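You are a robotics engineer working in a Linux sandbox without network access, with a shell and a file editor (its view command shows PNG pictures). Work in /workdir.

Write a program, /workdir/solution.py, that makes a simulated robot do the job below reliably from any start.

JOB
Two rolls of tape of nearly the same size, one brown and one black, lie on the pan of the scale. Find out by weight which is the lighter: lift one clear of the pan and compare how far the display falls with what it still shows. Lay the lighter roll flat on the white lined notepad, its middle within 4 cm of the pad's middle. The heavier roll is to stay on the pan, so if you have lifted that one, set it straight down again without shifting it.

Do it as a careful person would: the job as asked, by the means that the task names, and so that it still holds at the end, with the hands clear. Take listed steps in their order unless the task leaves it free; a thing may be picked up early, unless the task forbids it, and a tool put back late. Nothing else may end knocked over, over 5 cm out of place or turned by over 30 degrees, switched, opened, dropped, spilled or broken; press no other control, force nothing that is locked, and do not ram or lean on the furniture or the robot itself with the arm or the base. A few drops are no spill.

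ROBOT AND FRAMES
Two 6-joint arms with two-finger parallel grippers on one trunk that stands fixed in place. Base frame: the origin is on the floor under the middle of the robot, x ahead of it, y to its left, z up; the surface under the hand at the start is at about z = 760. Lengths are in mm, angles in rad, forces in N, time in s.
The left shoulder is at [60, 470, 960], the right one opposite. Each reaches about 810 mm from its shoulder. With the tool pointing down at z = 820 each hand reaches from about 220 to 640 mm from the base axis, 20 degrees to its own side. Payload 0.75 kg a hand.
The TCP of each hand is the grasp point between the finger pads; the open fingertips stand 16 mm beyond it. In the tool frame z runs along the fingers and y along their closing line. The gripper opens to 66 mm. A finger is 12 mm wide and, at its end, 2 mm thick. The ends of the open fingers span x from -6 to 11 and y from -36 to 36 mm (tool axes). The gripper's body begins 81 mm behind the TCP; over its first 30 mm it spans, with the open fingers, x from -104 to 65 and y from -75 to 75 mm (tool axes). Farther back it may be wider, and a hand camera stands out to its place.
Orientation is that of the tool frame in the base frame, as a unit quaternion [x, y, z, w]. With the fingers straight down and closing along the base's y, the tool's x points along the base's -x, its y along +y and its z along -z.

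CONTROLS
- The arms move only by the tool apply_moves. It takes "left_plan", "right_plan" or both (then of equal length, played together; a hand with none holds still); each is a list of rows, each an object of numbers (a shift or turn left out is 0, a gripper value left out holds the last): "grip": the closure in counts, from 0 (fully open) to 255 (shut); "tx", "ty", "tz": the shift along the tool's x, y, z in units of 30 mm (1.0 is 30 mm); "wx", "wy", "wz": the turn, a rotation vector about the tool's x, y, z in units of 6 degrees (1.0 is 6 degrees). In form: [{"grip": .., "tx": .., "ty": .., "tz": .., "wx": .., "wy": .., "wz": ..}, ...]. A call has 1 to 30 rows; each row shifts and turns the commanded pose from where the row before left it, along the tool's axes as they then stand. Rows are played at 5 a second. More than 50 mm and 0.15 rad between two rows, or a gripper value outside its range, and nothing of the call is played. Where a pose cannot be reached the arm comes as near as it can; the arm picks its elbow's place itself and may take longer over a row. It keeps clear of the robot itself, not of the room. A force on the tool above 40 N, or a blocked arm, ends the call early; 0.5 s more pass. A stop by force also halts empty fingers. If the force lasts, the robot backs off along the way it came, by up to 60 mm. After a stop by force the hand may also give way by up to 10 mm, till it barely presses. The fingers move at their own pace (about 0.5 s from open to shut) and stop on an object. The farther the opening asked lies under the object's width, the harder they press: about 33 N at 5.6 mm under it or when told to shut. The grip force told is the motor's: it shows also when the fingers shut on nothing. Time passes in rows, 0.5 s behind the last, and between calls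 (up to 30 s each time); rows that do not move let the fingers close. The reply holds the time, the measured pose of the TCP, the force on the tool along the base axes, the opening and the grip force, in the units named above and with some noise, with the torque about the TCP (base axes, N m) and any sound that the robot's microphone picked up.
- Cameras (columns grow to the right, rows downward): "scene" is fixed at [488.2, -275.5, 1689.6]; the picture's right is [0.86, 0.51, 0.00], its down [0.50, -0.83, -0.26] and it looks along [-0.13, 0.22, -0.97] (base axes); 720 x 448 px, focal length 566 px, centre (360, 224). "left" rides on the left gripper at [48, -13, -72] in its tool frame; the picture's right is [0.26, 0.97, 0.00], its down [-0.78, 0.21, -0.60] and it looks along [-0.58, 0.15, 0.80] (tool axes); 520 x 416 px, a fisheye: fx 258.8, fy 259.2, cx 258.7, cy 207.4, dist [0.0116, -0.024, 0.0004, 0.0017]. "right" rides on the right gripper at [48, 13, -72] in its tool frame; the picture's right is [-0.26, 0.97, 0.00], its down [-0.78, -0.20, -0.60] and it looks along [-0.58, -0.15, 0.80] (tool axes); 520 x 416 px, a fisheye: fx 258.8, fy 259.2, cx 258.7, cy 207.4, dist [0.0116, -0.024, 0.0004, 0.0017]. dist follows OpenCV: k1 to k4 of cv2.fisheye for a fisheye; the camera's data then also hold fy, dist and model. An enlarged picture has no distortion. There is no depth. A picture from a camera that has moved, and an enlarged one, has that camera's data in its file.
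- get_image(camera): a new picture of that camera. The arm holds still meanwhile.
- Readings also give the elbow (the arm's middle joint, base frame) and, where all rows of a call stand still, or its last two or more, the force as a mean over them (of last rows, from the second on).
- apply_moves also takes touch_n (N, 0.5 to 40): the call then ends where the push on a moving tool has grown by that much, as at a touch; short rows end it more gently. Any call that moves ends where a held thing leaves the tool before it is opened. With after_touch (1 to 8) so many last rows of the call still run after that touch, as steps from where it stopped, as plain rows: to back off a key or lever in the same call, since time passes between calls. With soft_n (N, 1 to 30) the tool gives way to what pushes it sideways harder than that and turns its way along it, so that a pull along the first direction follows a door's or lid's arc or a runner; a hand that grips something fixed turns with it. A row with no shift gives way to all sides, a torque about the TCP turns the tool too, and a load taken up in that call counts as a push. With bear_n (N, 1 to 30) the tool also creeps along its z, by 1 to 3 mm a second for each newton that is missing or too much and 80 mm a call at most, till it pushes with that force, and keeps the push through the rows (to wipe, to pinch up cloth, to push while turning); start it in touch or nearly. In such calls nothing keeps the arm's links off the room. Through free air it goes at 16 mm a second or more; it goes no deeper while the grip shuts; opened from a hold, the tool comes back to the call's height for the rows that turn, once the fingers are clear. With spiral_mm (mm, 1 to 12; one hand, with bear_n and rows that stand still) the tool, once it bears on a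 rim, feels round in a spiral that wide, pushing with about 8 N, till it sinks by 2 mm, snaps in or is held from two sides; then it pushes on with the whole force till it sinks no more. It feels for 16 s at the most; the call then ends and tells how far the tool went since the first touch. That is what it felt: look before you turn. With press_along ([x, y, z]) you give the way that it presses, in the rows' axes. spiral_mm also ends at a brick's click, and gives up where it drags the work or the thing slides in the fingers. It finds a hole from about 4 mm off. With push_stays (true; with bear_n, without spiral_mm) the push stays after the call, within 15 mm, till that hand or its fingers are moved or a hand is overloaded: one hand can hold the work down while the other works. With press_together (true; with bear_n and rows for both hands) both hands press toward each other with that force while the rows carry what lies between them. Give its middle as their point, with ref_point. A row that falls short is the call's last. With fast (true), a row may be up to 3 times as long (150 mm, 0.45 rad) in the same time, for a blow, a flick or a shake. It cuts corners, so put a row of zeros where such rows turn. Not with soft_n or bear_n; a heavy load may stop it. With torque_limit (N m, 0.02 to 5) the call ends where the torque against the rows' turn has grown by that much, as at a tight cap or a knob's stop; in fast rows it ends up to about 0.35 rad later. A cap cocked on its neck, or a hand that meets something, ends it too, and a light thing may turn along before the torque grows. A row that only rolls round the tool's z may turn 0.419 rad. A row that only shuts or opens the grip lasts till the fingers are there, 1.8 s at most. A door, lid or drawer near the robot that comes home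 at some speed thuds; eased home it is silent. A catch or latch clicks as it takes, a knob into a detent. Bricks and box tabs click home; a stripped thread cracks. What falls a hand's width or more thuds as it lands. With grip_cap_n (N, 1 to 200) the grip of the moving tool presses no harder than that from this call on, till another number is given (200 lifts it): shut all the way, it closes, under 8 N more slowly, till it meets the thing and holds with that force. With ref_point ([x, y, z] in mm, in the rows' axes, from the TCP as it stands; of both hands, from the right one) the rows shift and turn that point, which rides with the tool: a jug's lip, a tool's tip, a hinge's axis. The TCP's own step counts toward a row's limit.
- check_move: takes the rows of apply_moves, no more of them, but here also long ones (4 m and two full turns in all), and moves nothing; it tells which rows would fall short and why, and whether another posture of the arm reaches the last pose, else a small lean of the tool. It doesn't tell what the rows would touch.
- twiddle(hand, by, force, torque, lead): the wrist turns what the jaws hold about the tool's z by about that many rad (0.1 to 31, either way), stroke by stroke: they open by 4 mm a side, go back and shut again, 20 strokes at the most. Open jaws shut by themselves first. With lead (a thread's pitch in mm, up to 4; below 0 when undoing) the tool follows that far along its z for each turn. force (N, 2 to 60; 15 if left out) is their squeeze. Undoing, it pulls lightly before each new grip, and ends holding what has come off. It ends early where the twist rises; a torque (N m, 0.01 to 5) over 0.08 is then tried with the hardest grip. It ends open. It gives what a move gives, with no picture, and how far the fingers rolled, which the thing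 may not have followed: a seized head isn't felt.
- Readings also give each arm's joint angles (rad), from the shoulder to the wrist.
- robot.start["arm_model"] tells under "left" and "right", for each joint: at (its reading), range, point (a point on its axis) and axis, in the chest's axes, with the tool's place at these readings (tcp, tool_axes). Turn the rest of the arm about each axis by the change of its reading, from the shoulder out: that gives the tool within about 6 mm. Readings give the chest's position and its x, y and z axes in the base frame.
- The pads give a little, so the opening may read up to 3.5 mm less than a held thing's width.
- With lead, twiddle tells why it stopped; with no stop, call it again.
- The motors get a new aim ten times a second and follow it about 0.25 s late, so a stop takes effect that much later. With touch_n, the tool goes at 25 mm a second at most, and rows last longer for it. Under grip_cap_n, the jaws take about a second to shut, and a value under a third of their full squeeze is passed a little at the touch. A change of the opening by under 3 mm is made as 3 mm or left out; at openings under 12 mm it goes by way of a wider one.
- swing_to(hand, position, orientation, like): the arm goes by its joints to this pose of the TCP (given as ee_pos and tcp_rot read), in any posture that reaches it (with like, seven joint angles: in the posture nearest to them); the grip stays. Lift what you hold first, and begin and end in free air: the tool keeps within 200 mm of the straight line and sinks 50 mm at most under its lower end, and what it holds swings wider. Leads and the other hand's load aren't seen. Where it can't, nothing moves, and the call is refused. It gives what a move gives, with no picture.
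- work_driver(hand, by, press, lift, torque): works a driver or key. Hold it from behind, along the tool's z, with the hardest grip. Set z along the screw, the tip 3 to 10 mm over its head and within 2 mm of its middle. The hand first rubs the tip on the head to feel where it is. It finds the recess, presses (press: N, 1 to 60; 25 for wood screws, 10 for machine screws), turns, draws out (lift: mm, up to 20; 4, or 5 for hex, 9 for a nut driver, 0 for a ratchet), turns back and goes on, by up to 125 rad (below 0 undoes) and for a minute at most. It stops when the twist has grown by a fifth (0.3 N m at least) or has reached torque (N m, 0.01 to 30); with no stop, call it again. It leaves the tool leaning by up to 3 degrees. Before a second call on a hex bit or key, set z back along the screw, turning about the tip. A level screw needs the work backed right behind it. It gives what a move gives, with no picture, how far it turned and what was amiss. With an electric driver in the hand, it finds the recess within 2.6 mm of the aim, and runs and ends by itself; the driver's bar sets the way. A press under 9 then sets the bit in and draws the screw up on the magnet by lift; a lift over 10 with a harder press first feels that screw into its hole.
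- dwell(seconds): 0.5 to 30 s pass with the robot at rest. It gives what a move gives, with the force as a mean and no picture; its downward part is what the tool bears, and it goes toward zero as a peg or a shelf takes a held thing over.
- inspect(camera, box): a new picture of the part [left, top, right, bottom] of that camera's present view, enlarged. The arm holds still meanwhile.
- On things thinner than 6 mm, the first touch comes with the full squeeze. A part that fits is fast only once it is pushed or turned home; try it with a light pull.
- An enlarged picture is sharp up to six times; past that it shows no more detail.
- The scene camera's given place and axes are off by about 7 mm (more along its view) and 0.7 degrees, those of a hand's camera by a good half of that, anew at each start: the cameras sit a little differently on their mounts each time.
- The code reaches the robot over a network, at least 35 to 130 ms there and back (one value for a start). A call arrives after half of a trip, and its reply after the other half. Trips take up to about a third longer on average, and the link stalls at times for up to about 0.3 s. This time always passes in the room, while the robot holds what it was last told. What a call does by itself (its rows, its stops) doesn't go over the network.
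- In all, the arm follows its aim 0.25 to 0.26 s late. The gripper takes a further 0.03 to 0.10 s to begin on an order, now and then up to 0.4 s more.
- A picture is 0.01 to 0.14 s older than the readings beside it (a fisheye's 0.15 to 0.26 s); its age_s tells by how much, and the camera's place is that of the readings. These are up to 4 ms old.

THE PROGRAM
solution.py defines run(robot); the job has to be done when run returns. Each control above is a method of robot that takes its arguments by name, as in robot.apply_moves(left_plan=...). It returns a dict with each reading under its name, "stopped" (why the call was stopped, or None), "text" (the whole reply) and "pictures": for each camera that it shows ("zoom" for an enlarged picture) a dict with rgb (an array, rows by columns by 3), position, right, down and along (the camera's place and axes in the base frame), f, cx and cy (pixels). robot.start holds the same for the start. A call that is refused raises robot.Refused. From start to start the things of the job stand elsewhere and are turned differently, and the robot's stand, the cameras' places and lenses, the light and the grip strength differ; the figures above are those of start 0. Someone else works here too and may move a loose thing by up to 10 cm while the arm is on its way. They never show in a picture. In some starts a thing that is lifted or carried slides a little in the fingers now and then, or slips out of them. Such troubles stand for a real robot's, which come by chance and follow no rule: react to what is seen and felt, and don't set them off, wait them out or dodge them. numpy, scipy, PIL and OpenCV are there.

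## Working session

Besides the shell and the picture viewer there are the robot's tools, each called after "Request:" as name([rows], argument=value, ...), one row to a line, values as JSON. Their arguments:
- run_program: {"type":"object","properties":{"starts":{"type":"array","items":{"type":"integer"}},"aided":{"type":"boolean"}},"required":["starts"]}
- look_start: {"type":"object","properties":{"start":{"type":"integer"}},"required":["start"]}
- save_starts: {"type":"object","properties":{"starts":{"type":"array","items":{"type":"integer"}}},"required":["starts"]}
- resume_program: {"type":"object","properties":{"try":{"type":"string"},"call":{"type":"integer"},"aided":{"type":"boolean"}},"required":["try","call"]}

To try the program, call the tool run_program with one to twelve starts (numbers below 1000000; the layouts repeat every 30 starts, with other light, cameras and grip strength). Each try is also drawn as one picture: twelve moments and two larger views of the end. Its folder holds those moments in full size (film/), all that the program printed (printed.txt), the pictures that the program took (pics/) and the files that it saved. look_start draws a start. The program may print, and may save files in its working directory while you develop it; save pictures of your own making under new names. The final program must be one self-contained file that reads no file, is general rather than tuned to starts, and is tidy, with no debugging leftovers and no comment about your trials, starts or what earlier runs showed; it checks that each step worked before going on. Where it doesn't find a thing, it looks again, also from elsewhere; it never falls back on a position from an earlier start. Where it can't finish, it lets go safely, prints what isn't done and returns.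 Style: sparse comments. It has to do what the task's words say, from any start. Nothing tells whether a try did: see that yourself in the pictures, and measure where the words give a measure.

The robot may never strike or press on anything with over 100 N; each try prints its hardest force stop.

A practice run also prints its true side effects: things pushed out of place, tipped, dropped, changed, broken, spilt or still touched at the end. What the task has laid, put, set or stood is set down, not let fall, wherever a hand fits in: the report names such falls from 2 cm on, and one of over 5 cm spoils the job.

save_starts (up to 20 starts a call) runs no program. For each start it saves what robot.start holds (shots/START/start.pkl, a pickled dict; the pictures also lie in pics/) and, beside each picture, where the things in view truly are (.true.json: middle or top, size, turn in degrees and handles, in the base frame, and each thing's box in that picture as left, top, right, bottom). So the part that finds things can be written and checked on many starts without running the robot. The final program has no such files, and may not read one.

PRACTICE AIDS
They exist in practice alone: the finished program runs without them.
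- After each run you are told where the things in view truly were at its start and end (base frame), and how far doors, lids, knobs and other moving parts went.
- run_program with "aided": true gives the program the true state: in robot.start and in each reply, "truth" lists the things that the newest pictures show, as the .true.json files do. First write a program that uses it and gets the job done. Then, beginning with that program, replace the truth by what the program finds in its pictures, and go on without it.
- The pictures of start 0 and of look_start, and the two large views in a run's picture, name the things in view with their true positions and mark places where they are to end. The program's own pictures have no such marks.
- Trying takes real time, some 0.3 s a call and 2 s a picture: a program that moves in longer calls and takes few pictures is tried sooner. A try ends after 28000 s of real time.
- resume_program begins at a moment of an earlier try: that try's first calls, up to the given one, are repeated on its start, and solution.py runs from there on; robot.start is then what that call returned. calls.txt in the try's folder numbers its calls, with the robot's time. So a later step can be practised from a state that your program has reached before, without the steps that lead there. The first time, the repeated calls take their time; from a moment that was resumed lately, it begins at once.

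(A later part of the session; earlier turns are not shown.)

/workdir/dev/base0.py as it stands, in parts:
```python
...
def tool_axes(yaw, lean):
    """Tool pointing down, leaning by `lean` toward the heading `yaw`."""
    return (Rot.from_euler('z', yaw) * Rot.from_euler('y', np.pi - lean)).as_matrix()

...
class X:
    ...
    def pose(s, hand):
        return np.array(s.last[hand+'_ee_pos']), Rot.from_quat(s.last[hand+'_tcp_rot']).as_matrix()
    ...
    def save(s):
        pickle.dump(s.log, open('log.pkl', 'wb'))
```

```bash
cd /workdir; ls runs/004_start0 runs/004_start0/pics; cat runs/004_start0/printed.txt | head -70; cat runs/004_start0/calls.txt | cut -c1-200 | head -40
```

```text
runs/004_start0:
calls.txt
film
film.png
log.pkl
pics
printed.txt
solution.py

runs/004_start0/pics:
000_left.json
000_left.png
000_right.json
000_right.png
000_scene.json
000_scene.png
006_left.json
006_left.png
007_zoom.json
007_zoom.png
009_right.json
009_right.png
013_right.json
013_right.png
014_left.json
014_left.png
015_scene.json
015_scene.png
017_right.json
017_right.png
019_right.json
019_right.png
020_zoom.json
020_zoom.png
023_right.json
023_right.png
024_left.json
024_left.png
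025_zoom.json
025_zoom.png
026_zoom.json
026_zoom.png
028_zoom.json
028_zoom.png
030_zoom.json
030_zoom.png
031_right.json
031_right.png
034_zoom.json
034_zoom.png
036_zoom.json
036_zoom.png
037_right.json
037_right.png
start t 0.0 right [368.4, -297.2, 1066.1] [-0.001, 1.0, -0.003, -0.005] F [0.0, -1.0, 0.5] w 66.0 0.0 None ['scene', 'right', 'left']
<class 'list'> [{'name': 'brown parcel tape', 'centre': [540.0, -203.0, 889.0], 'size': [110.0, 107.0, 48.0], 'yaw': -90.0, 'tilt': 0, 'foot_top_z': [865.0, 913.0]}, {'name': 'dispatch pad', 'centre': [411.0, -22.0, 764.0], 'size': [105.0, 148.0, 8.0], 'yaw': -89.0, 'tilt': 0, 'foot_top_z': [760.0, 768.0]}, {'name
move t 0.8 right [368.5, -297.2, 1066.1] [-0.001, 1.0, -0.003, -0.005] F [-0.2, -0.4, -0.9] w 66.0 0.0 None []
    err [0.1 0.  0. ] [0. 0. 0.]
clock: 0.8
left_ee_pos: [287.5, 38.8, 1063.8]
left_tcp_rot: [0.001, 1.0, 0.006, -0.003]
left_wrist_force: [1.3, -4.9, 3.1]
left_mean force: [1.43, -3.46, 2.5]
left_ft_torque: [0.2, 0.17, -0.05]
left_gripper_width: 66.0
left_grasp_force: 0.1
left_joint angles: [1.086, 0.511, 0.0, 0.82, 0.0, 1.824, 1.084]
left_elbow: [153.0, 293.8, 1192.1]
right_ee_pos: [368.5, -297.2, 1066.1]
right_tcp_rot: [-0.001, 1.0, -0.003, -0.005]
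right_wrist_force: [-0.2, -0.4, -0.9]
right_mean force: [-0.08, -0.12, -0.67]
right_ft_torque: [0.02, -0.11, 0.01]
right_gripper_width: 66.0
right_grasp_force: 0.0
right_joint angles: [0.511, -0.012, 0.0, 1.567, 0.0, 1.599, 0.508]
right_elbow: [109.1, -443.0, 1261.0]
right joints allow a turn about the tool's z of: [2.443, -3.491]
chest position: [0.1, 0.0, 959.9]
chest axes: [[1.0, 0.0, 0.0], [0.0, 1.0, 0.0], [0.0, 0.0, 1.0]]
move t 1.6 right [368.5, -297.2, 1066.1] [-0.001, 1.0, -0.003, -0.005] F [-0.4, 0.3, -1.6] w 66.0 0.0 None []
    err [0. 0. 0.] [0. 0. 0.]
move t 4.8 left [268.6, 96.7, 1145.8] [0.416, 0.828, -0.167, 0.337] F [3.6, -12.0, 7.7] w 66.0 0.1 None []
    err [-1.4 -0.3 -4.2] [0.8 0.3 0.3]
move t 5.6 left [269.5, 96.5, 1149.1] [0.417, 0.823, -0.176, 0.342] F [4.6, -11.2, 4.9] w 66.0 0.0 None []
    err [-0.5 -0.5 -0.9] [-0.4  0.1 -0.3]
look_left t 5.6 right [368.5, -297.2, 1066.1] [-0.001, 1.0, -0.003, -0.005] F [0.2, 0.4, -0.1] w 66.0 0.1 None ['left']
disp0 t 5.6 right [368.5, -297.2, 1066.1] [-0.001, 1.0, -0.003, -0.005] F [0.2, 0.4, -0.1] w 66.0 0.1 None ['zoom']
5.02 times; it has an f, cx and cy of its own
{'position': array([ 210.2,  158. , 1166.4]), 'right': array([ 0.7,  0.7, -0.2]), 'down': array([0.2, 0. , 1. ]), 'along': array([ 0.7, -0.7, -0.2]), 'f': 1298.1, 'cx': 231.6, 'cy': 105.2, 'age_s': 0.212, 'rgb': (520, 520, 3)}
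move t 8.1 right [456.1, -198.9, 1045.8] [-0.239, 0.939, 0.062, 0.238] F [-1.2, -2.3, 4.4] w 47.9 0.1 None []
    err [-0.4 -2.1  5.8] [ 0.4 -0.4 -0.5]
look_right t 8.1 right [456.1, -198.9, 1045.8] [-0.239, 0.939, 0.062, 0.238] F [-1.2, -2.3, 4.4] w 47.9 0.1 None ['right']
move t 9.8 right [513.8, -163.1, 951.0] [-0.246, 0.94, 0.058, 0.229] F [-13.6, -7.8, -1.4] w 47.9 0.0 None []
    err [-3.8 -0.3 -4. ] [-0.5  0.5  0.2]
move t 10.6 right [518.5, -161.9, 954.1] [-0.247, 0.939, 0.059, 0.234] F [-14.6, -8.3, -0.7] w 47.9 0.1 None []
    err [ 0.9  0.9 -0.9] [-0.3 -0.1  0.3]
look_right t 10.6 right [518.5, -161.9, 954.1] [-0.247, 0.939, 0.059, 0.234] F [-14.6, -8.3, -0.7] w 47.9 0.1 None ['right']
look_left t 10.6 right [518.5, -161.9, 954.1] [-0.247, 0.939, 0.059, 0.234] F [-14.6, -8.3, -0.7] w 47.9 0.1 None ['left']
look_scene t 10.6 right [518.5, -161.9, 954.1] [-0.247, 0.939, 0.059, 0.234] F [-14.6, -8.3, -0.7] w 47.9 0.1 None ['scene']
move t 13.7 right [520.5, -159.8, 905.4] [-0.242, 0.938, 0.065, 0.238] F [2.7, 1.3, 6.0] w 47.9 0.0 None []
    err [2.9 3.  5.4] [ 0.6 -0.3 -0.1]
look_right t 13.7 right [520.5, -159.8, 905.4] [-0.242, 0.938, 0.065, 0.238] F [2.7, 1.3, 6.0] w 47.9 0.0 None ['right']
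move t 15.1 right [521.1, -159.5, 905.1] [-0.242, 0.938, 0.066, 0.24] F [-0.9, 0.2, 5.3] w 19.2 33.1 None []
    err [ 0.6  0.3 -0.3] [ 0.2 -0.2  0. ]
look_right t 15.1 right [521.1, -159.5, 905.1] [-0.242, 0.938, 0.066, 0.24] F [-0.9, 0.2, 5.3] w 19.2 33.1 None ['right']
disp1 t 15.1 right [521.1, -159.5, 905.1] [-0.242, 0.938, 0.066, 0.24] F [-0.9, 0.2, 5.3] w 19.2 33.1 None ['zoom']
move t 16.5 right [514.6, -165.6, 905.1] [-0.243, 0.944, 0.055, 0.218] F [0.8, 0.4, -8.4] w 19.0 33.1 None []
    err [ -3.   -2.8 -24.9] [-1.1  1.7 -0.2]
look_right t 16.5 right [514.6, -165.6, 905.1] [-0.243, 0.944, 0.055, 0.218] F [0.8, 0.4, -8.4] w 19.0 33.1 None ['right']
look_left t 16.5 right [514.6, -165.6, 905.1] [-0.243, 0.944, 0.055, 0.218] F [0.8, 0.4, -8.4] w 19.0 33.1 None ['left']
disp2 t 16.5 right [514.6, -165.6, 905.1] [-0.243, 0.944, 0.055, 0.218] F [0.8, 0.4, -8.4] w 19.0 33.1 None ['zoom']
disp3 t 16.5 right [514.6, -165.6, 905.1] [-0.243, 0.944, 0.055, 0.218] F [0.8, 0.4, -8.4] w 19.0 33.1 None ['zoom']
dwell t 19.0 right [514.2, -165.8, 905.8] [-0.243, 0.944, 0.054, 0.217] F [1.3, -0.1, -6.9] w 18.9 33.5 None []
disp4 t 19.0 right [514.2, -165.8, 905.8] [-0.243, 0.944, 0.054, 0.217] F [1.3, -0.1, -6.9] w 18.9 33.5 None ['zoom']
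move t 20.4 right [516.2, -164.5, 906.5] [-0.244, 0.942, 0.056, 0.223] F [-4.8, -3.8, -1.9] w 20.4 0.1 stopped in row 1 (right hand): the force on the tool changed by as much as was asked; the commanded pose now lies on the row's line, as far along as the tool got []
    err [-1.4 -1.7 21.5] [-0.9  1.1 -0.1]
disp5 t 20.4 right [516.2, -164.5, 906.5] [-0.244, 0.942, 0.056, 0.223] F [-4.8, -3.8, -1.9] w 20.4 0.1 None ['zoom']
look_right t 20.4 right [516.2, -164.5, 906.5] [-0.244, 0.942, 0.056, 0.223] F [-4.8, -3.8, -1.9] w 20.4 0.1 None ['right']
move t 21.6 right [516.1, -164.5, 906.5] [-0.244, 0.942, 0.056, 0.222] F [0.5, 1.2, 0.2] w 47.8 0.0 None []
    err [-0.1  0.   0. ] [-0.   0.1  0. ]
disp6 t 21.6 right [516.1, -164.5, 906.5] [-0.244, 0.942, 0.056, 0.222] F [0.5, 1.2, 0.2] w 47.8 0.0 None ['zoom']
move t 23.0 right [515.8, -164.6, 952.6] [-0.241, 0.944, 0.055, 0.218] F [0.8, -0.5, -8.7] w 47.8 0.1 None []
    err [ -1.8  -1.8 -17.4] [-1.   1.7 -0.5]
1 0.8 s apply_moves
2 1.6 s apply_moves
3 4.8 s apply_moves
4 5.6 s apply_moves
5 5.7 s get_image
6 5.8 s inspect
7 8.1 s apply_moves
8 8.2 s get_image
9 9.8 s apply_moves
10 10.6 s apply_moves
11 10.7 s get_image
12 10.8 s get_image
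13 10.9 s get_image
14 13.7 s apply_moves
15 14.0 s get_image
16 15.1 s apply_moves
17 15.2 s get_image
18 15.3 s inspect
19 16.5 s apply_moves
20 16.6 s get_image
21 16.7 s get_image
22 16.8 s inspect
23 16.9 s inspect
24 19.0 s dwell
25 19.1 s inspect
26 20.4 s apply_moves
27 20.5 s inspect
28 20.6 s get_image
29 21.6 s apply_moves
30 21.8 s inspect
31 23.0 s apply_moves
32 23.1 s inspect
33 23.2 s get_image
```

View /workdir/runs/004_start0/film.png

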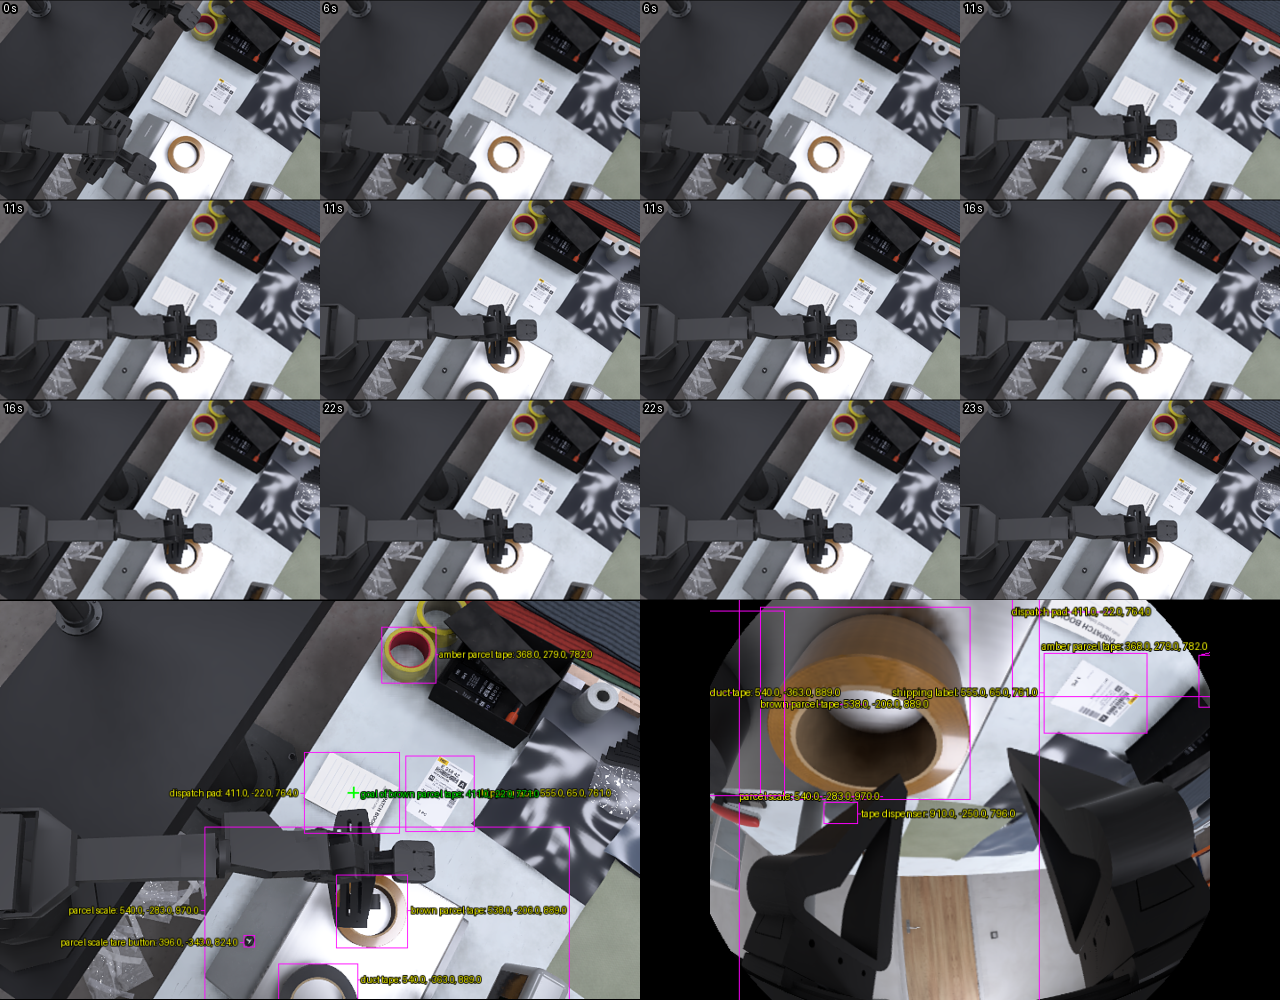

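```bash
cd /workdir; cat > dev/mont.py <<'E'
import sys,cv2,numpy as np,os
def mont(ims,out,cols=4,size=(520,416),labels=None):
    T=[]
    for i,im in enumerate(ims):
        h,w=im.shape[:2]; s=min(size[0]/w,size[1]/h)
        if im.ndim==2: im=cv2.cvtColor(im,cv2.COLOR_GRAY2BGR)
        im=cv2.resize(im,(int(w*s),int(h*s)),interpolation=cv2.INTER_AREA if s<1 else cv2.INTER_CUBIC)
        t=np.zeros((size[1],size[0],3),np.uint8); t[:im.shape[0],:im.shape[1]]=im
        if labels: cv2.putText(t,str(labels[i]),(3,16),0,0.5,(0,0,0),3); cv2.putText(t,str(labels[i]),(3,16),0,0.5,(0,255,255),1)
        T.append(t)
    while len(T)%cols: T.append(np.zeros_like(T[0]))
    cv2.imwrite(out,np.vstack([np.hstack(T[i:i+cols]) for i in range(0,len(T),cols)]))
if __name__=='__main__':
    fs=sys.argv[3:]
    mont([cv2.imread(f) for f in fs],sys.argv[1],int(sys.argv[2]),labels=[f.split('/')[-3][-10:]+' '+os.path.basename(f)[:-4] for f in fs])
E
cd runs/004_start0/pics; python3 /workdir/dev/mont.py /workdir/dev/a.png 4 $PWD/{006_left,007_zoom,009_right,013_right,014_left,017_right,019_right,020_zoom,023_right,025_zoom,028_zoom,030_zoom}.png
```

```text
(no output)
```

View /workdir/dev/a.png

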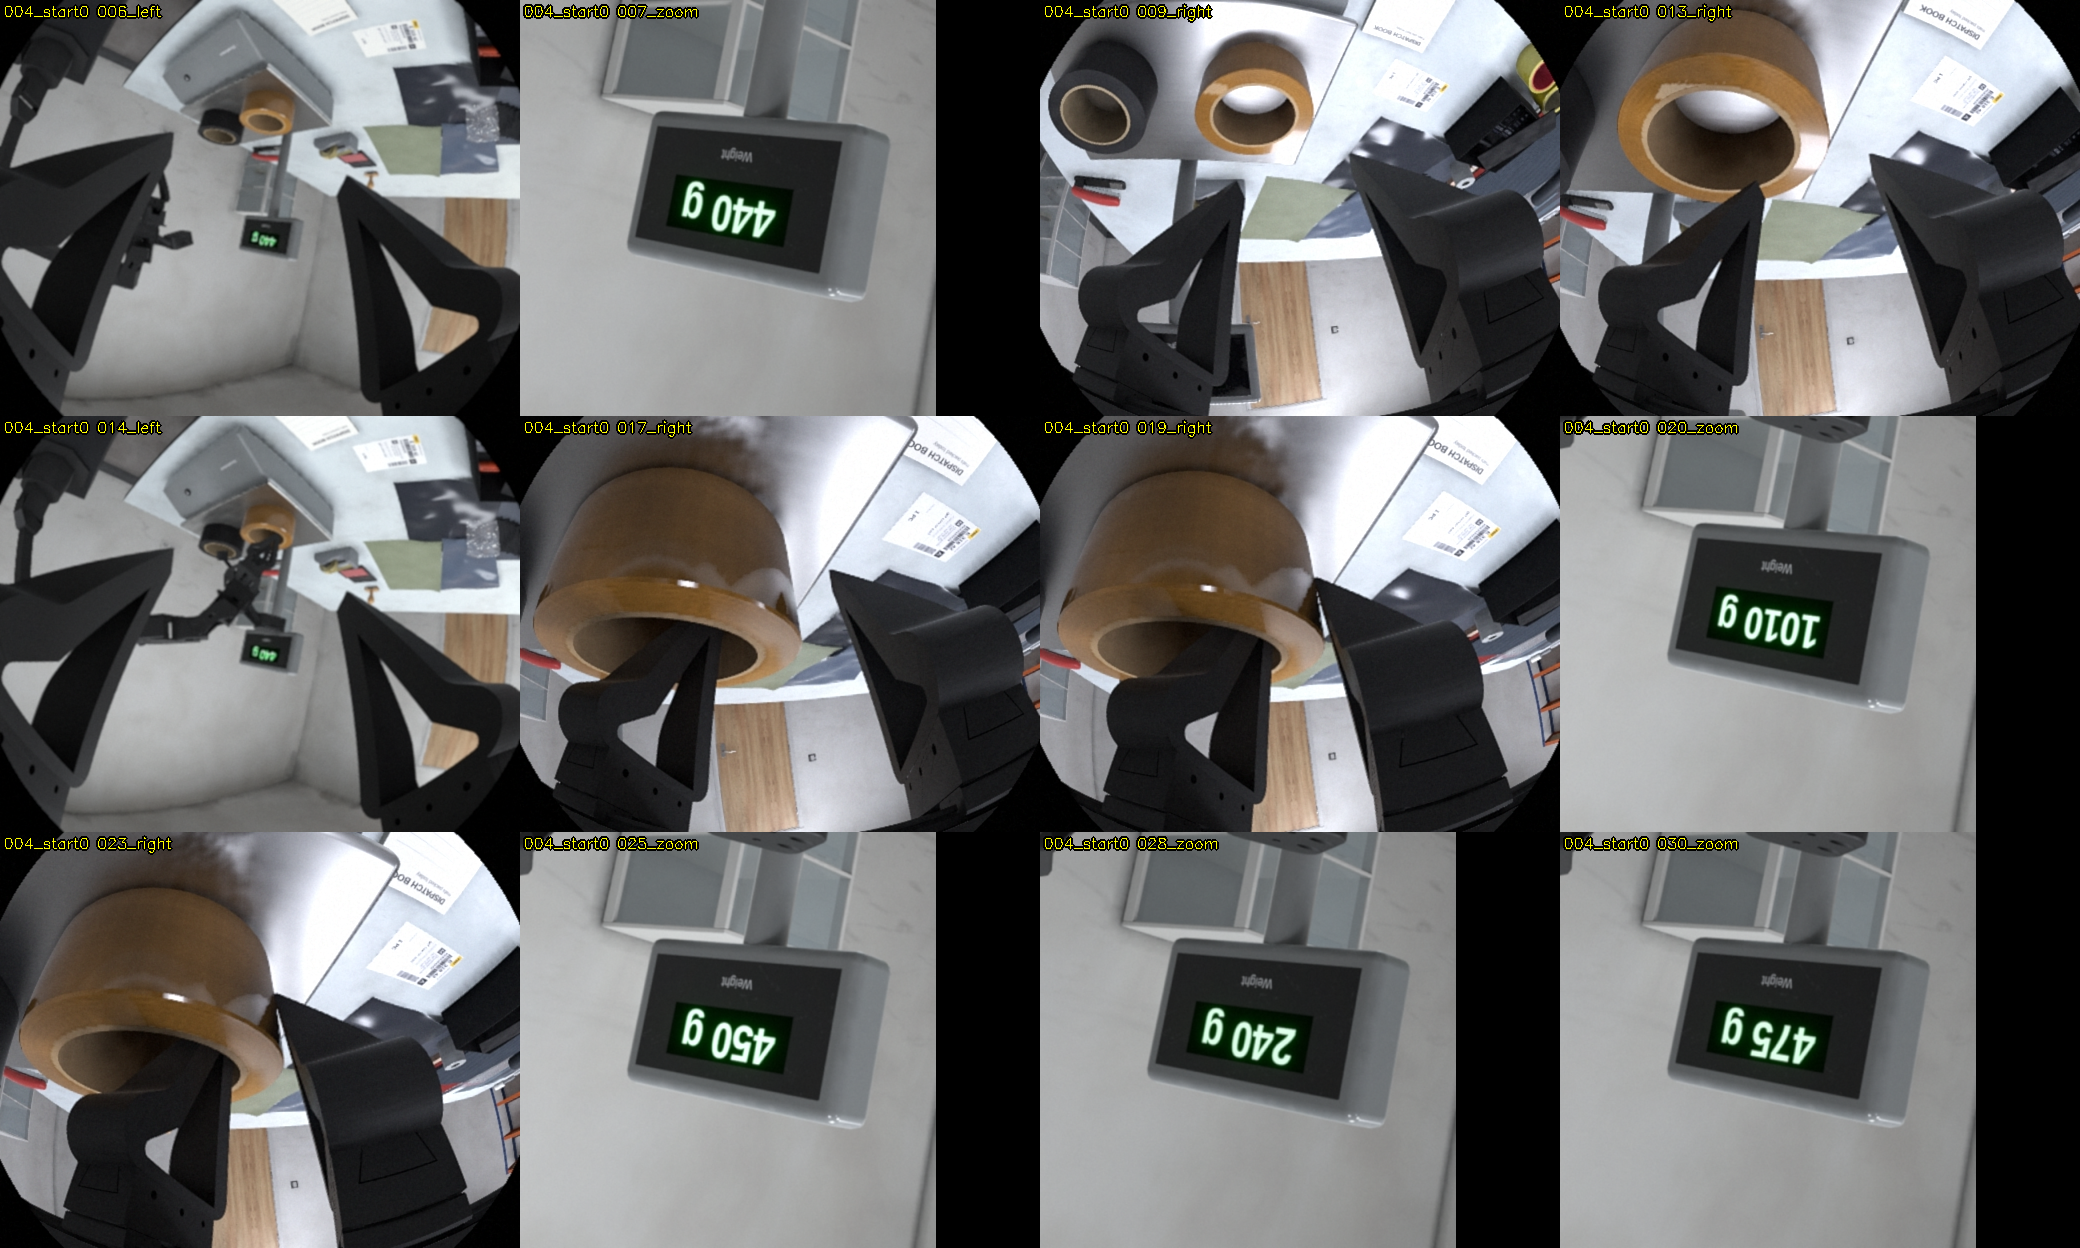

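```bash
cd /workdir; python3 -c "
import pickle
L=pickle.load(open('runs/004_start0/log.pkl','rb'))
for i,(t,r) in enumerate(L):
    if i in (19,24,26): print(i,t,r['text'],[k for k in r]); print([x for x in r.get('truth',[]) if 'brown' in x['name']])
for i,(t,r) in enumerate(L):
    print(i,t,[(x['centre'],x['tilt']) for x in r.get('truth',[]) if 'brown' in x['name']], r.get('right_joint angles'))
"; cd runs/004_start0/pics; python3 /workdir/dev/mont.py /workdir/dev/a.png 4 $PWD/{026_zoom,031_right,034_zoom,036_zoom}.png
```

```text
19 move clock: 16.5
left_ee_pos: [269.4, 97.3, 1150.1]
left_tcp_rot: [0.417, 0.823, -0.178, 0.343]
left_wrist_force: [3.0, -6.4, 1.1]
left_ft_torque: [0.0, 0.06, -0.01]
left_gripper_width: 66.0
left_grasp_force: 0.0
left_joint angles: [1.114, -0.236, 0.0, 1.723, -0.155, 0.876, 0.225]
left_elbow: [55.0, 481.0, 1266.0]
right_ee_pos: [514.6, -165.6, 905.1]
right_tcp_rot: [-0.243, 0.944, 0.055, 0.218]
right_wrist_force: [0.8, 0.4, -8.4]
right_ft_torque: [0.37, -0.28, 0.03]
right_gripper_width: 19.0
right_grasp_force: 33.1
right_joint angles: [0.607, 0.452, 0.0, 1.527, -0.075, 0.714, 0.148]
right_elbow: [211.9, -364.0, 1204.0]
right joints allow a turn about the tool's z of: [2.793, -3.142]
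chest position: [0.1, 0.0, 959.9]
chest axes: [[1.0, 0.0, 0.0], [0.0, 1.0, 0.0], [0.0, 0.0, 1.0]] ['stopped', 'text', 'clock', 'left_ee_pos', 'left_tcp_rot', 'left_wrist_force', 'left_ft_torque', 'left_gripper_width', 'left_grasp_force', 'left_joint angles', 'left_elbow', 'right_ee_pos', 'right_tcp_rot', 'right_wrist_force', 'right_ft_torque', 'right_gripper_width', 'right_grasp_force', 'right_joint angles', 'right_elbow', "right joints allow a turn about the tool's z of", 'chest position', 'chest axes', 'truth', 'pictures']
[{'name': 'brown parcel tape', 'centre': [535.0, -207.0, 889.0], 'size': [110.0, 107.0, 48.0], 'yaw': -87.0, 'tilt': 0, 'foot_top_z': [865.0, 913.0]}]
24 dwell clock: 19.0
left_ee_pos: [269.1, 97.5, 1150.6]
left_tcp_rot: [0.417, 0.823, -0.178, 0.343]
left_wrist_force: [2.4, -6.3, 1.9]
left_mean force: [2.92, -5.9, 1.11]
left_ft_torque: [-0.01, 0.03, -0.01]
left_gripper_width: 66.0
left_grasp_force: 0.0
left_joint angles: [1.114, -0.237, 0.0, 1.724, -0.155, 0.876, 0.225]
left_elbow: [55.0, 481.0, 1266.0]
right_ee_pos: [514.2, -165.8, 905.8]
right_tcp_rot: [-0.243, 0.944, 0.054, 0.217]
right_wrist_force: [1.3, -0.1, -6.9]
right_mean force: [0.72, 0.28, -8.07]
right_ft_torque: [0.29, -0.18, 0.0]
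right_gripper_width: 18.9
right_grasp_force: 33.5
right_joint angles: [0.607, 0.452, 0.0, 1.525, -0.075, 0.719, 0.148]
right_elbow: [210.9, -365.1, 1203.9]
chest position: [0.1, 0.0, 959.9]
chest axes: [[1.0, 0.0, 0.0], [0.0, 1.0, 0.0], [0.0, 0.0, 1.0]] ['stopped', 'text', 'clock', 'left_ee_pos', 'left_tcp_rot', 'left_wrist_force', 'left_mean force', 'left_ft_torque', 'left_gripper_width', 'left_grasp_force', 'left_joint angles', 'left_elbow', 'right_ee_pos', 'right_tcp_rot', 'right_wrist_force', 'right_mean force', 'right_ft_torque', 'right_gripper_width', 'right_grasp_force', 'right_joint angles', 'right_elbow', 'chest position', 'chest axes', 'truth', 'pictures']
[{'name': 'brown parcel tape', 'centre': [535.0, -208.0, 890.0], 'size': [110.0, 107.0, 48.0], 'yaw': -87.0, 'tilt': 0, 'foot_top_z': [866.0, 914.0]}]
26 move clock: 20.4
left_ee_pos: [269.1, 97.6, 1150.8]
left_tcp_rot: [0.417, 0.823, -0.178, 0.343]
left_wrist_force: [0.0, 1.6, -2.2]
left_ft_torque: [-0.33, -0.08, -0.07]
left_gripper_width: 66.0
left_grasp_force: 0.1
left_joint angles: [1.114, -0.237, 0.0, 1.724, -0.155, 0.876, 0.225]
left_elbow: [54.2, 480.9, 1266.2]
right_ee_pos: [516.2, -164.5, 906.5]
right_tcp_rot: [-0.244, 0.942, 0.056, 0.223]
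right_wrist_force: [-4.8, -3.8, -1.9]
right_ft_torque: [0.22, -0.21, 0.01]
right_gripper_width: 20.4
right_grasp_force: 0.1
right_joint angles: [0.607, 0.45, 0.0, 1.527, -0.075, 0.705, 0.145]
right_elbow: [210.9, -365.1, 1203.9]
right joints allow a turn about the tool's z of: [2.793, -3.142]
chest position: [0.1, 0.0, 959.9]
chest axes: [[1.0, 0.0, 0.0], [0.0, 1.0, 0.0], [0.0, 0.0, 1.0]]
stopped in row 1 (right hand): the force on the tool changed by as much as was asked; the commanded pose now lies on the row's line, as far along as the tool got ['stopped', 'text', 'clock', 'left_ee_pos', 'left_tcp_rot', 'left_wrist_force', 'left_ft_torque', 'left_gripper_width', 'left_grasp_force', 'left_joint angles', 'left_elbow', 'right_ee_pos', 'right_tcp_rot', 'right_wrist_force', 'right_ft_torque', 'right_gripper_width', 'right_grasp_force', 'right_joint angles', 'right_elbow', "right joints allow a turn about the tool's z of", 'chest position', 'chest axes', 'stopped in row 1 (right hand)', 'truth', 'pictures']
[{'name': 'brown parcel tape', 'centre': [538.0, -205.0, 889.0], 'size': [110.0, 107.0, 48.0], 'yaw': -87.0, 'tilt': 0, 'foot_top_z': [865.0, 913.0]}]
0 start [([540.0, -203.0, 889.0], 0)] [0.511, -0.012, 0.0, 1.567, 0.0, 1.599, 0.508]
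1 move [([540.0, -203.0, 889.0], 0)] [0.511, -0.012, 0.0, 1.567, 0.0, 1.599, 0.508]
2 move [([540.0, -203.0, 889.0], 0)] [0.511, -0.012, 0.0, 1.567, 0.0, 1.599, 0.508]
3 move [([540.0, -203.0, 889.0], 0)] [0.511, -0.012, 0.0, 1.567, 0.0, 1.599, 0.508]
4 move [([540.0, -203.0, 889.0], 0)] [0.511, -0.012, 0.0, 1.567, 0.0, 1.599, 0.508]
5 look_left [([540.0, -203.0, 889.0], 0)] None
6 disp0 [([540.0, -203.0, 889.0], 0)] None
7 move [([540.0, -203.0, 889.0], 0)] [0.623, 0.093, 0.0, 1.585, -0.068, 0.972, 0.148]
8 look_right [([540.0, -203.0, 889.0], 0)] None
9 move [([540.0, -203.0, 889.0], 0)] [0.613, 0.391, 0.0, 1.471, -0.066, 0.808, 0.133]
10 move [([540.0, -203.0, 889.0], 0)] [0.609, 0.398, 0.0, 1.452, -0.066, 0.81, 0.129]
11 look_right [([540.0, -203.0, 889.0], 0)] None
12 look_left [([540.0, -203.0, 889.0], 0)] None
13 look_scene [([540.0, -203.0, 889.0], 0)] None
14 move [([540.0, -203.0, 889.0], 0)] [0.609, 0.457, 0.0, 1.532, -0.072, 0.656, 0.148]
15 look_right [([540.0, -203.0, 889.0], 0)] None
16 move [([542.0, -201.0, 889.0], 0)] [0.607, 0.457, 0.0, 1.536, -0.072, 0.648, 0.148]
17 look_right [([542.0, -201.0, 889.0], 0)] None
18 disp1 [([542.0, -201.0, 889.0], 0)] None
19 move [([535.0, -207.0, 889.0], 0)] [0.607, 0.452, 0.0, 1.527, -0.075, 0.714, 0.148]
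20 look_right [([535.0, -207.0, 889.0], 0)] None
21 look_left [([535.0, -208.0, 889.0], 0)] None
22 disp2 [([535.0, -208.0, 889.0], 0)] None
23 disp3 [([535.0, -208.0, 889.0], 0)] None
24 dwell [([535.0, -208.0, 890.0], 0)] [0.607, 0.452, 0.0, 1.525, -0.075, 0.719, 0.148]
25 disp4 [([535.0, -208.0, 890.0], 0)] None
26 move [([538.0, -205.0, 889.0], 0)] [0.607, 0.45, 0.0, 1.527, -0.075, 0.705, 0.145]
27 disp5 [([538.0, -205.0, 889.0], 0)] None
28 look_right [([538.0, -206.0, 889.0], 0)] None
29 move [([538.0, -206.0, 889.0], 0)] [0.607, 0.45, 0.0, 1.525, -0.075, 0.707, 0.147]
30 disp6 [([538.0, -206.0, 889.0], 0)] None
31 move [([538.0, -206.0, 889.0], 0)] [0.607, 0.403, 0.0, 1.438, -0.066, 0.85, 0.141]
32 disp7 [([538.0, -206.0, 889.0], 0)] None
33 look_right [([538.0, -206.0, 889.0], 0)] None
```

View /workdir/dev/a.png

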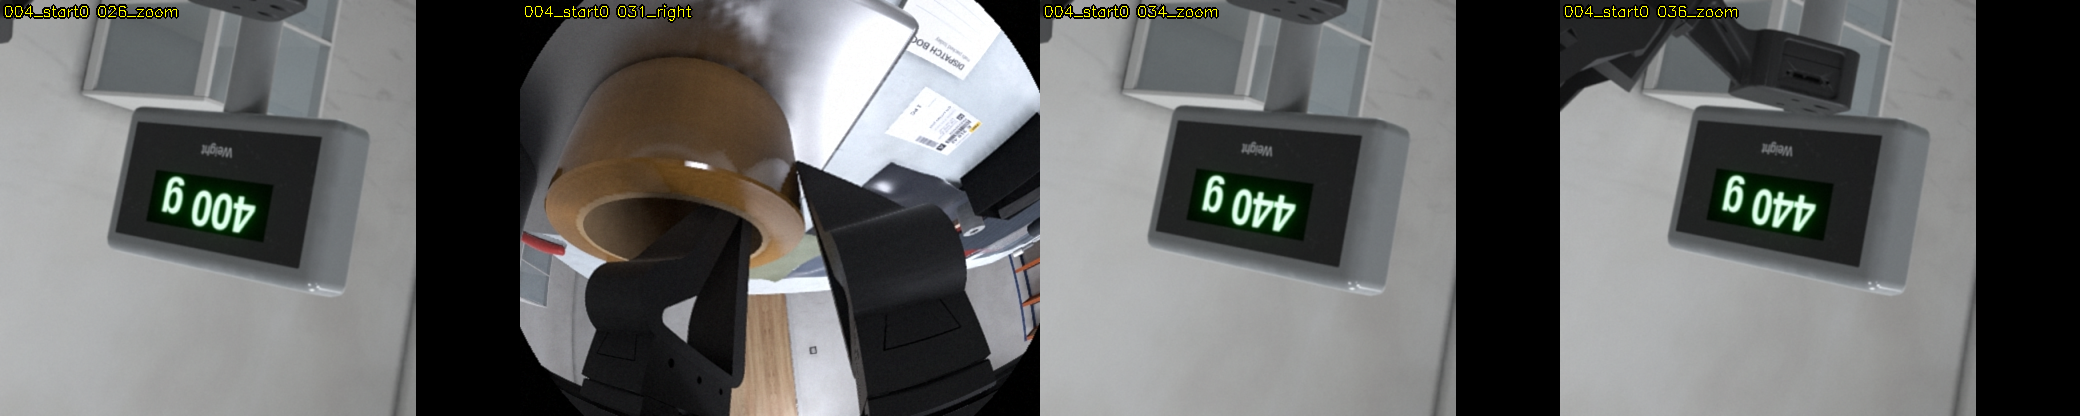

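```bash
cd /workdir; cat > dev/kin.py <<'E'
JOINTS = [0, 1, 3, 4, 5, 6]
class Kin:
    def __init__(s, start, hand):
        m = start['arm_model'][hand]
        C, o = np.array(start['chest axes']).T, np.array(start['chest position'])
        s.at = np.array(m['at'])[JOINTS]; s.range = np.array(m['range'])[JOINTS]
        s.point = np.array(m['point'])[JOINTS] @ C.T + o
        s.axis = np.array(m['axis'])[JOINTS] @ C.T
        s.axis /= np.linalg.norm(s.axis, axis=1, keepdims=True)
        s.tcp = C @ m['tcp'] + o
        s.axes = Rot.from_matrix(C @ np.array(m['tool_axes']).T).as_matrix()
    def fk(s, q, full=False):
        R, t, P, A = np.eye(3), np.zeros(3), [], []
        for p, a, d in zip(s.point, s.axis, q - s.at):
            P.append(R @ p + t); A.append(R @ a)
            R = R @ cv2.Rodrigues(a * d)[0]
            t = P[-1] - R @ p
        out = R @ s.tcp + t, R @ s.axes
        return (*out, np.array(P), np.array(A)) if full else out
    def ik(s, p, R, q):
        for _ in range(30):
            p0, R0, P, A = s.fk(q, True)
            e = np.r_[p - p0, 200 * Rot.from_matrix(R @ R0.T).as_rotvec()]
            if np.abs(e).max() < 0.02: break
            J = np.vstack([np.cross(A, p0 - P).T, 200 * A.T])
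            dq = np.linalg.solve(J.T @ J + 20 * np.eye(6), J.T @ e)
            q = q + dq / max(1, np.abs(dq).max() / 0.3)
        return q
E
cat > dev/exp2.py <<'E'
def run(robot):
    x = X(robot)
    try: go(robot, x)
    finally: x.save()
def go(robot, x):
    np.set_printoptions(precision=1, suppress=True, linewidth=200)
    K = Kin(robot.start, 'right')
    S = np.array(x.truth['brown parcel tape']['centre']) - [0,80,0]; B = np.array(x.truth['brown parcel tape']['centre'])
    cmd = list(x.pose('right')); st = {'q': np.array(x.last['right_joint angles'])[JOINTS]}
    def mv(p, R, step=25, hold=0, **kw):
        p0, R0 = cmd
        w = Rot.from_matrix(R0.T @ R).as_rotvec()
        n = int(min(25, max(1, np.ceil(np.linalg.norm(p-p0)/step), np.ceil(np.linalg.norm(w)/0.1))))
        rows = []
        for i in range(n):
            t = (R0 @ Rot.from_rotvec(w*i/n).as_matrix()).T @ (p-p0)/n/30
            rows.append(dict(zip(['tx','ty','tz','wx','wy','wz'], map(float, [*t, *(np.degrees(w)/n/6)]))))
        r = robot.apply_moves(right_plan=rows + [{}]*hold, **kw); x.last = r; x.log.append(('mv', r))
        cmd[:] = p, R
        q = np.array(r['right_joint angles'])[JOINTS]
        qc = K.ik(p, R, q); pm, Rm = x.pose('right')
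        print('dq', 1000*(q-st['q']), 'lag', np.round(1000*(qc-q)), 'plag', p-pm, 'F', r['right_wrist_force'], 'fkerr', K.fk(q)[0]-pm, r['stopped'])
        st['q'] = q
    yaw = np.arctan2(B[1]+470, B[0]-60); R = tool_axes(yaw, np.radians(25))
    G = B + R[:, 1]*46; G[2] = 1000; G[0] -= 30
    mv(G, R)
    for d in [(0,0,60),(0,0,0),(0,0,10),(0,0,20),(0,0,30),(0,0,40),(0,0,50),(0,0,50),(0,0,50),(0,0,40),(0,0,30),(0,0,20),(0,0,10),(0,0,0),(0,0,0),(0,0,0),(-60,0,0),(0,0,0),(0,-60,0),(0,0,0)]:
        print(d, end=' '); mv(G+d, R)
    for w in [(.2,0,0),(0,0,0),(0,.2,0),(0,0,0),(0,0,.2),(0,0,0)]:
        print(w, end=' '); mv(G, R @ Rot.from_rotvec(w).as_matrix())
    for step in (5, 45):
        print('step', step); mv(G+[0,0,90], R, step); mv(G, R, step)
    print('hold'); mv(G+[0,0,60], R, hold=10); mv(G, R, hold=10)
E
cat dev/base0.py dev/kin.py dev/exp2.py > solution.py
```

```text
(no output)
```

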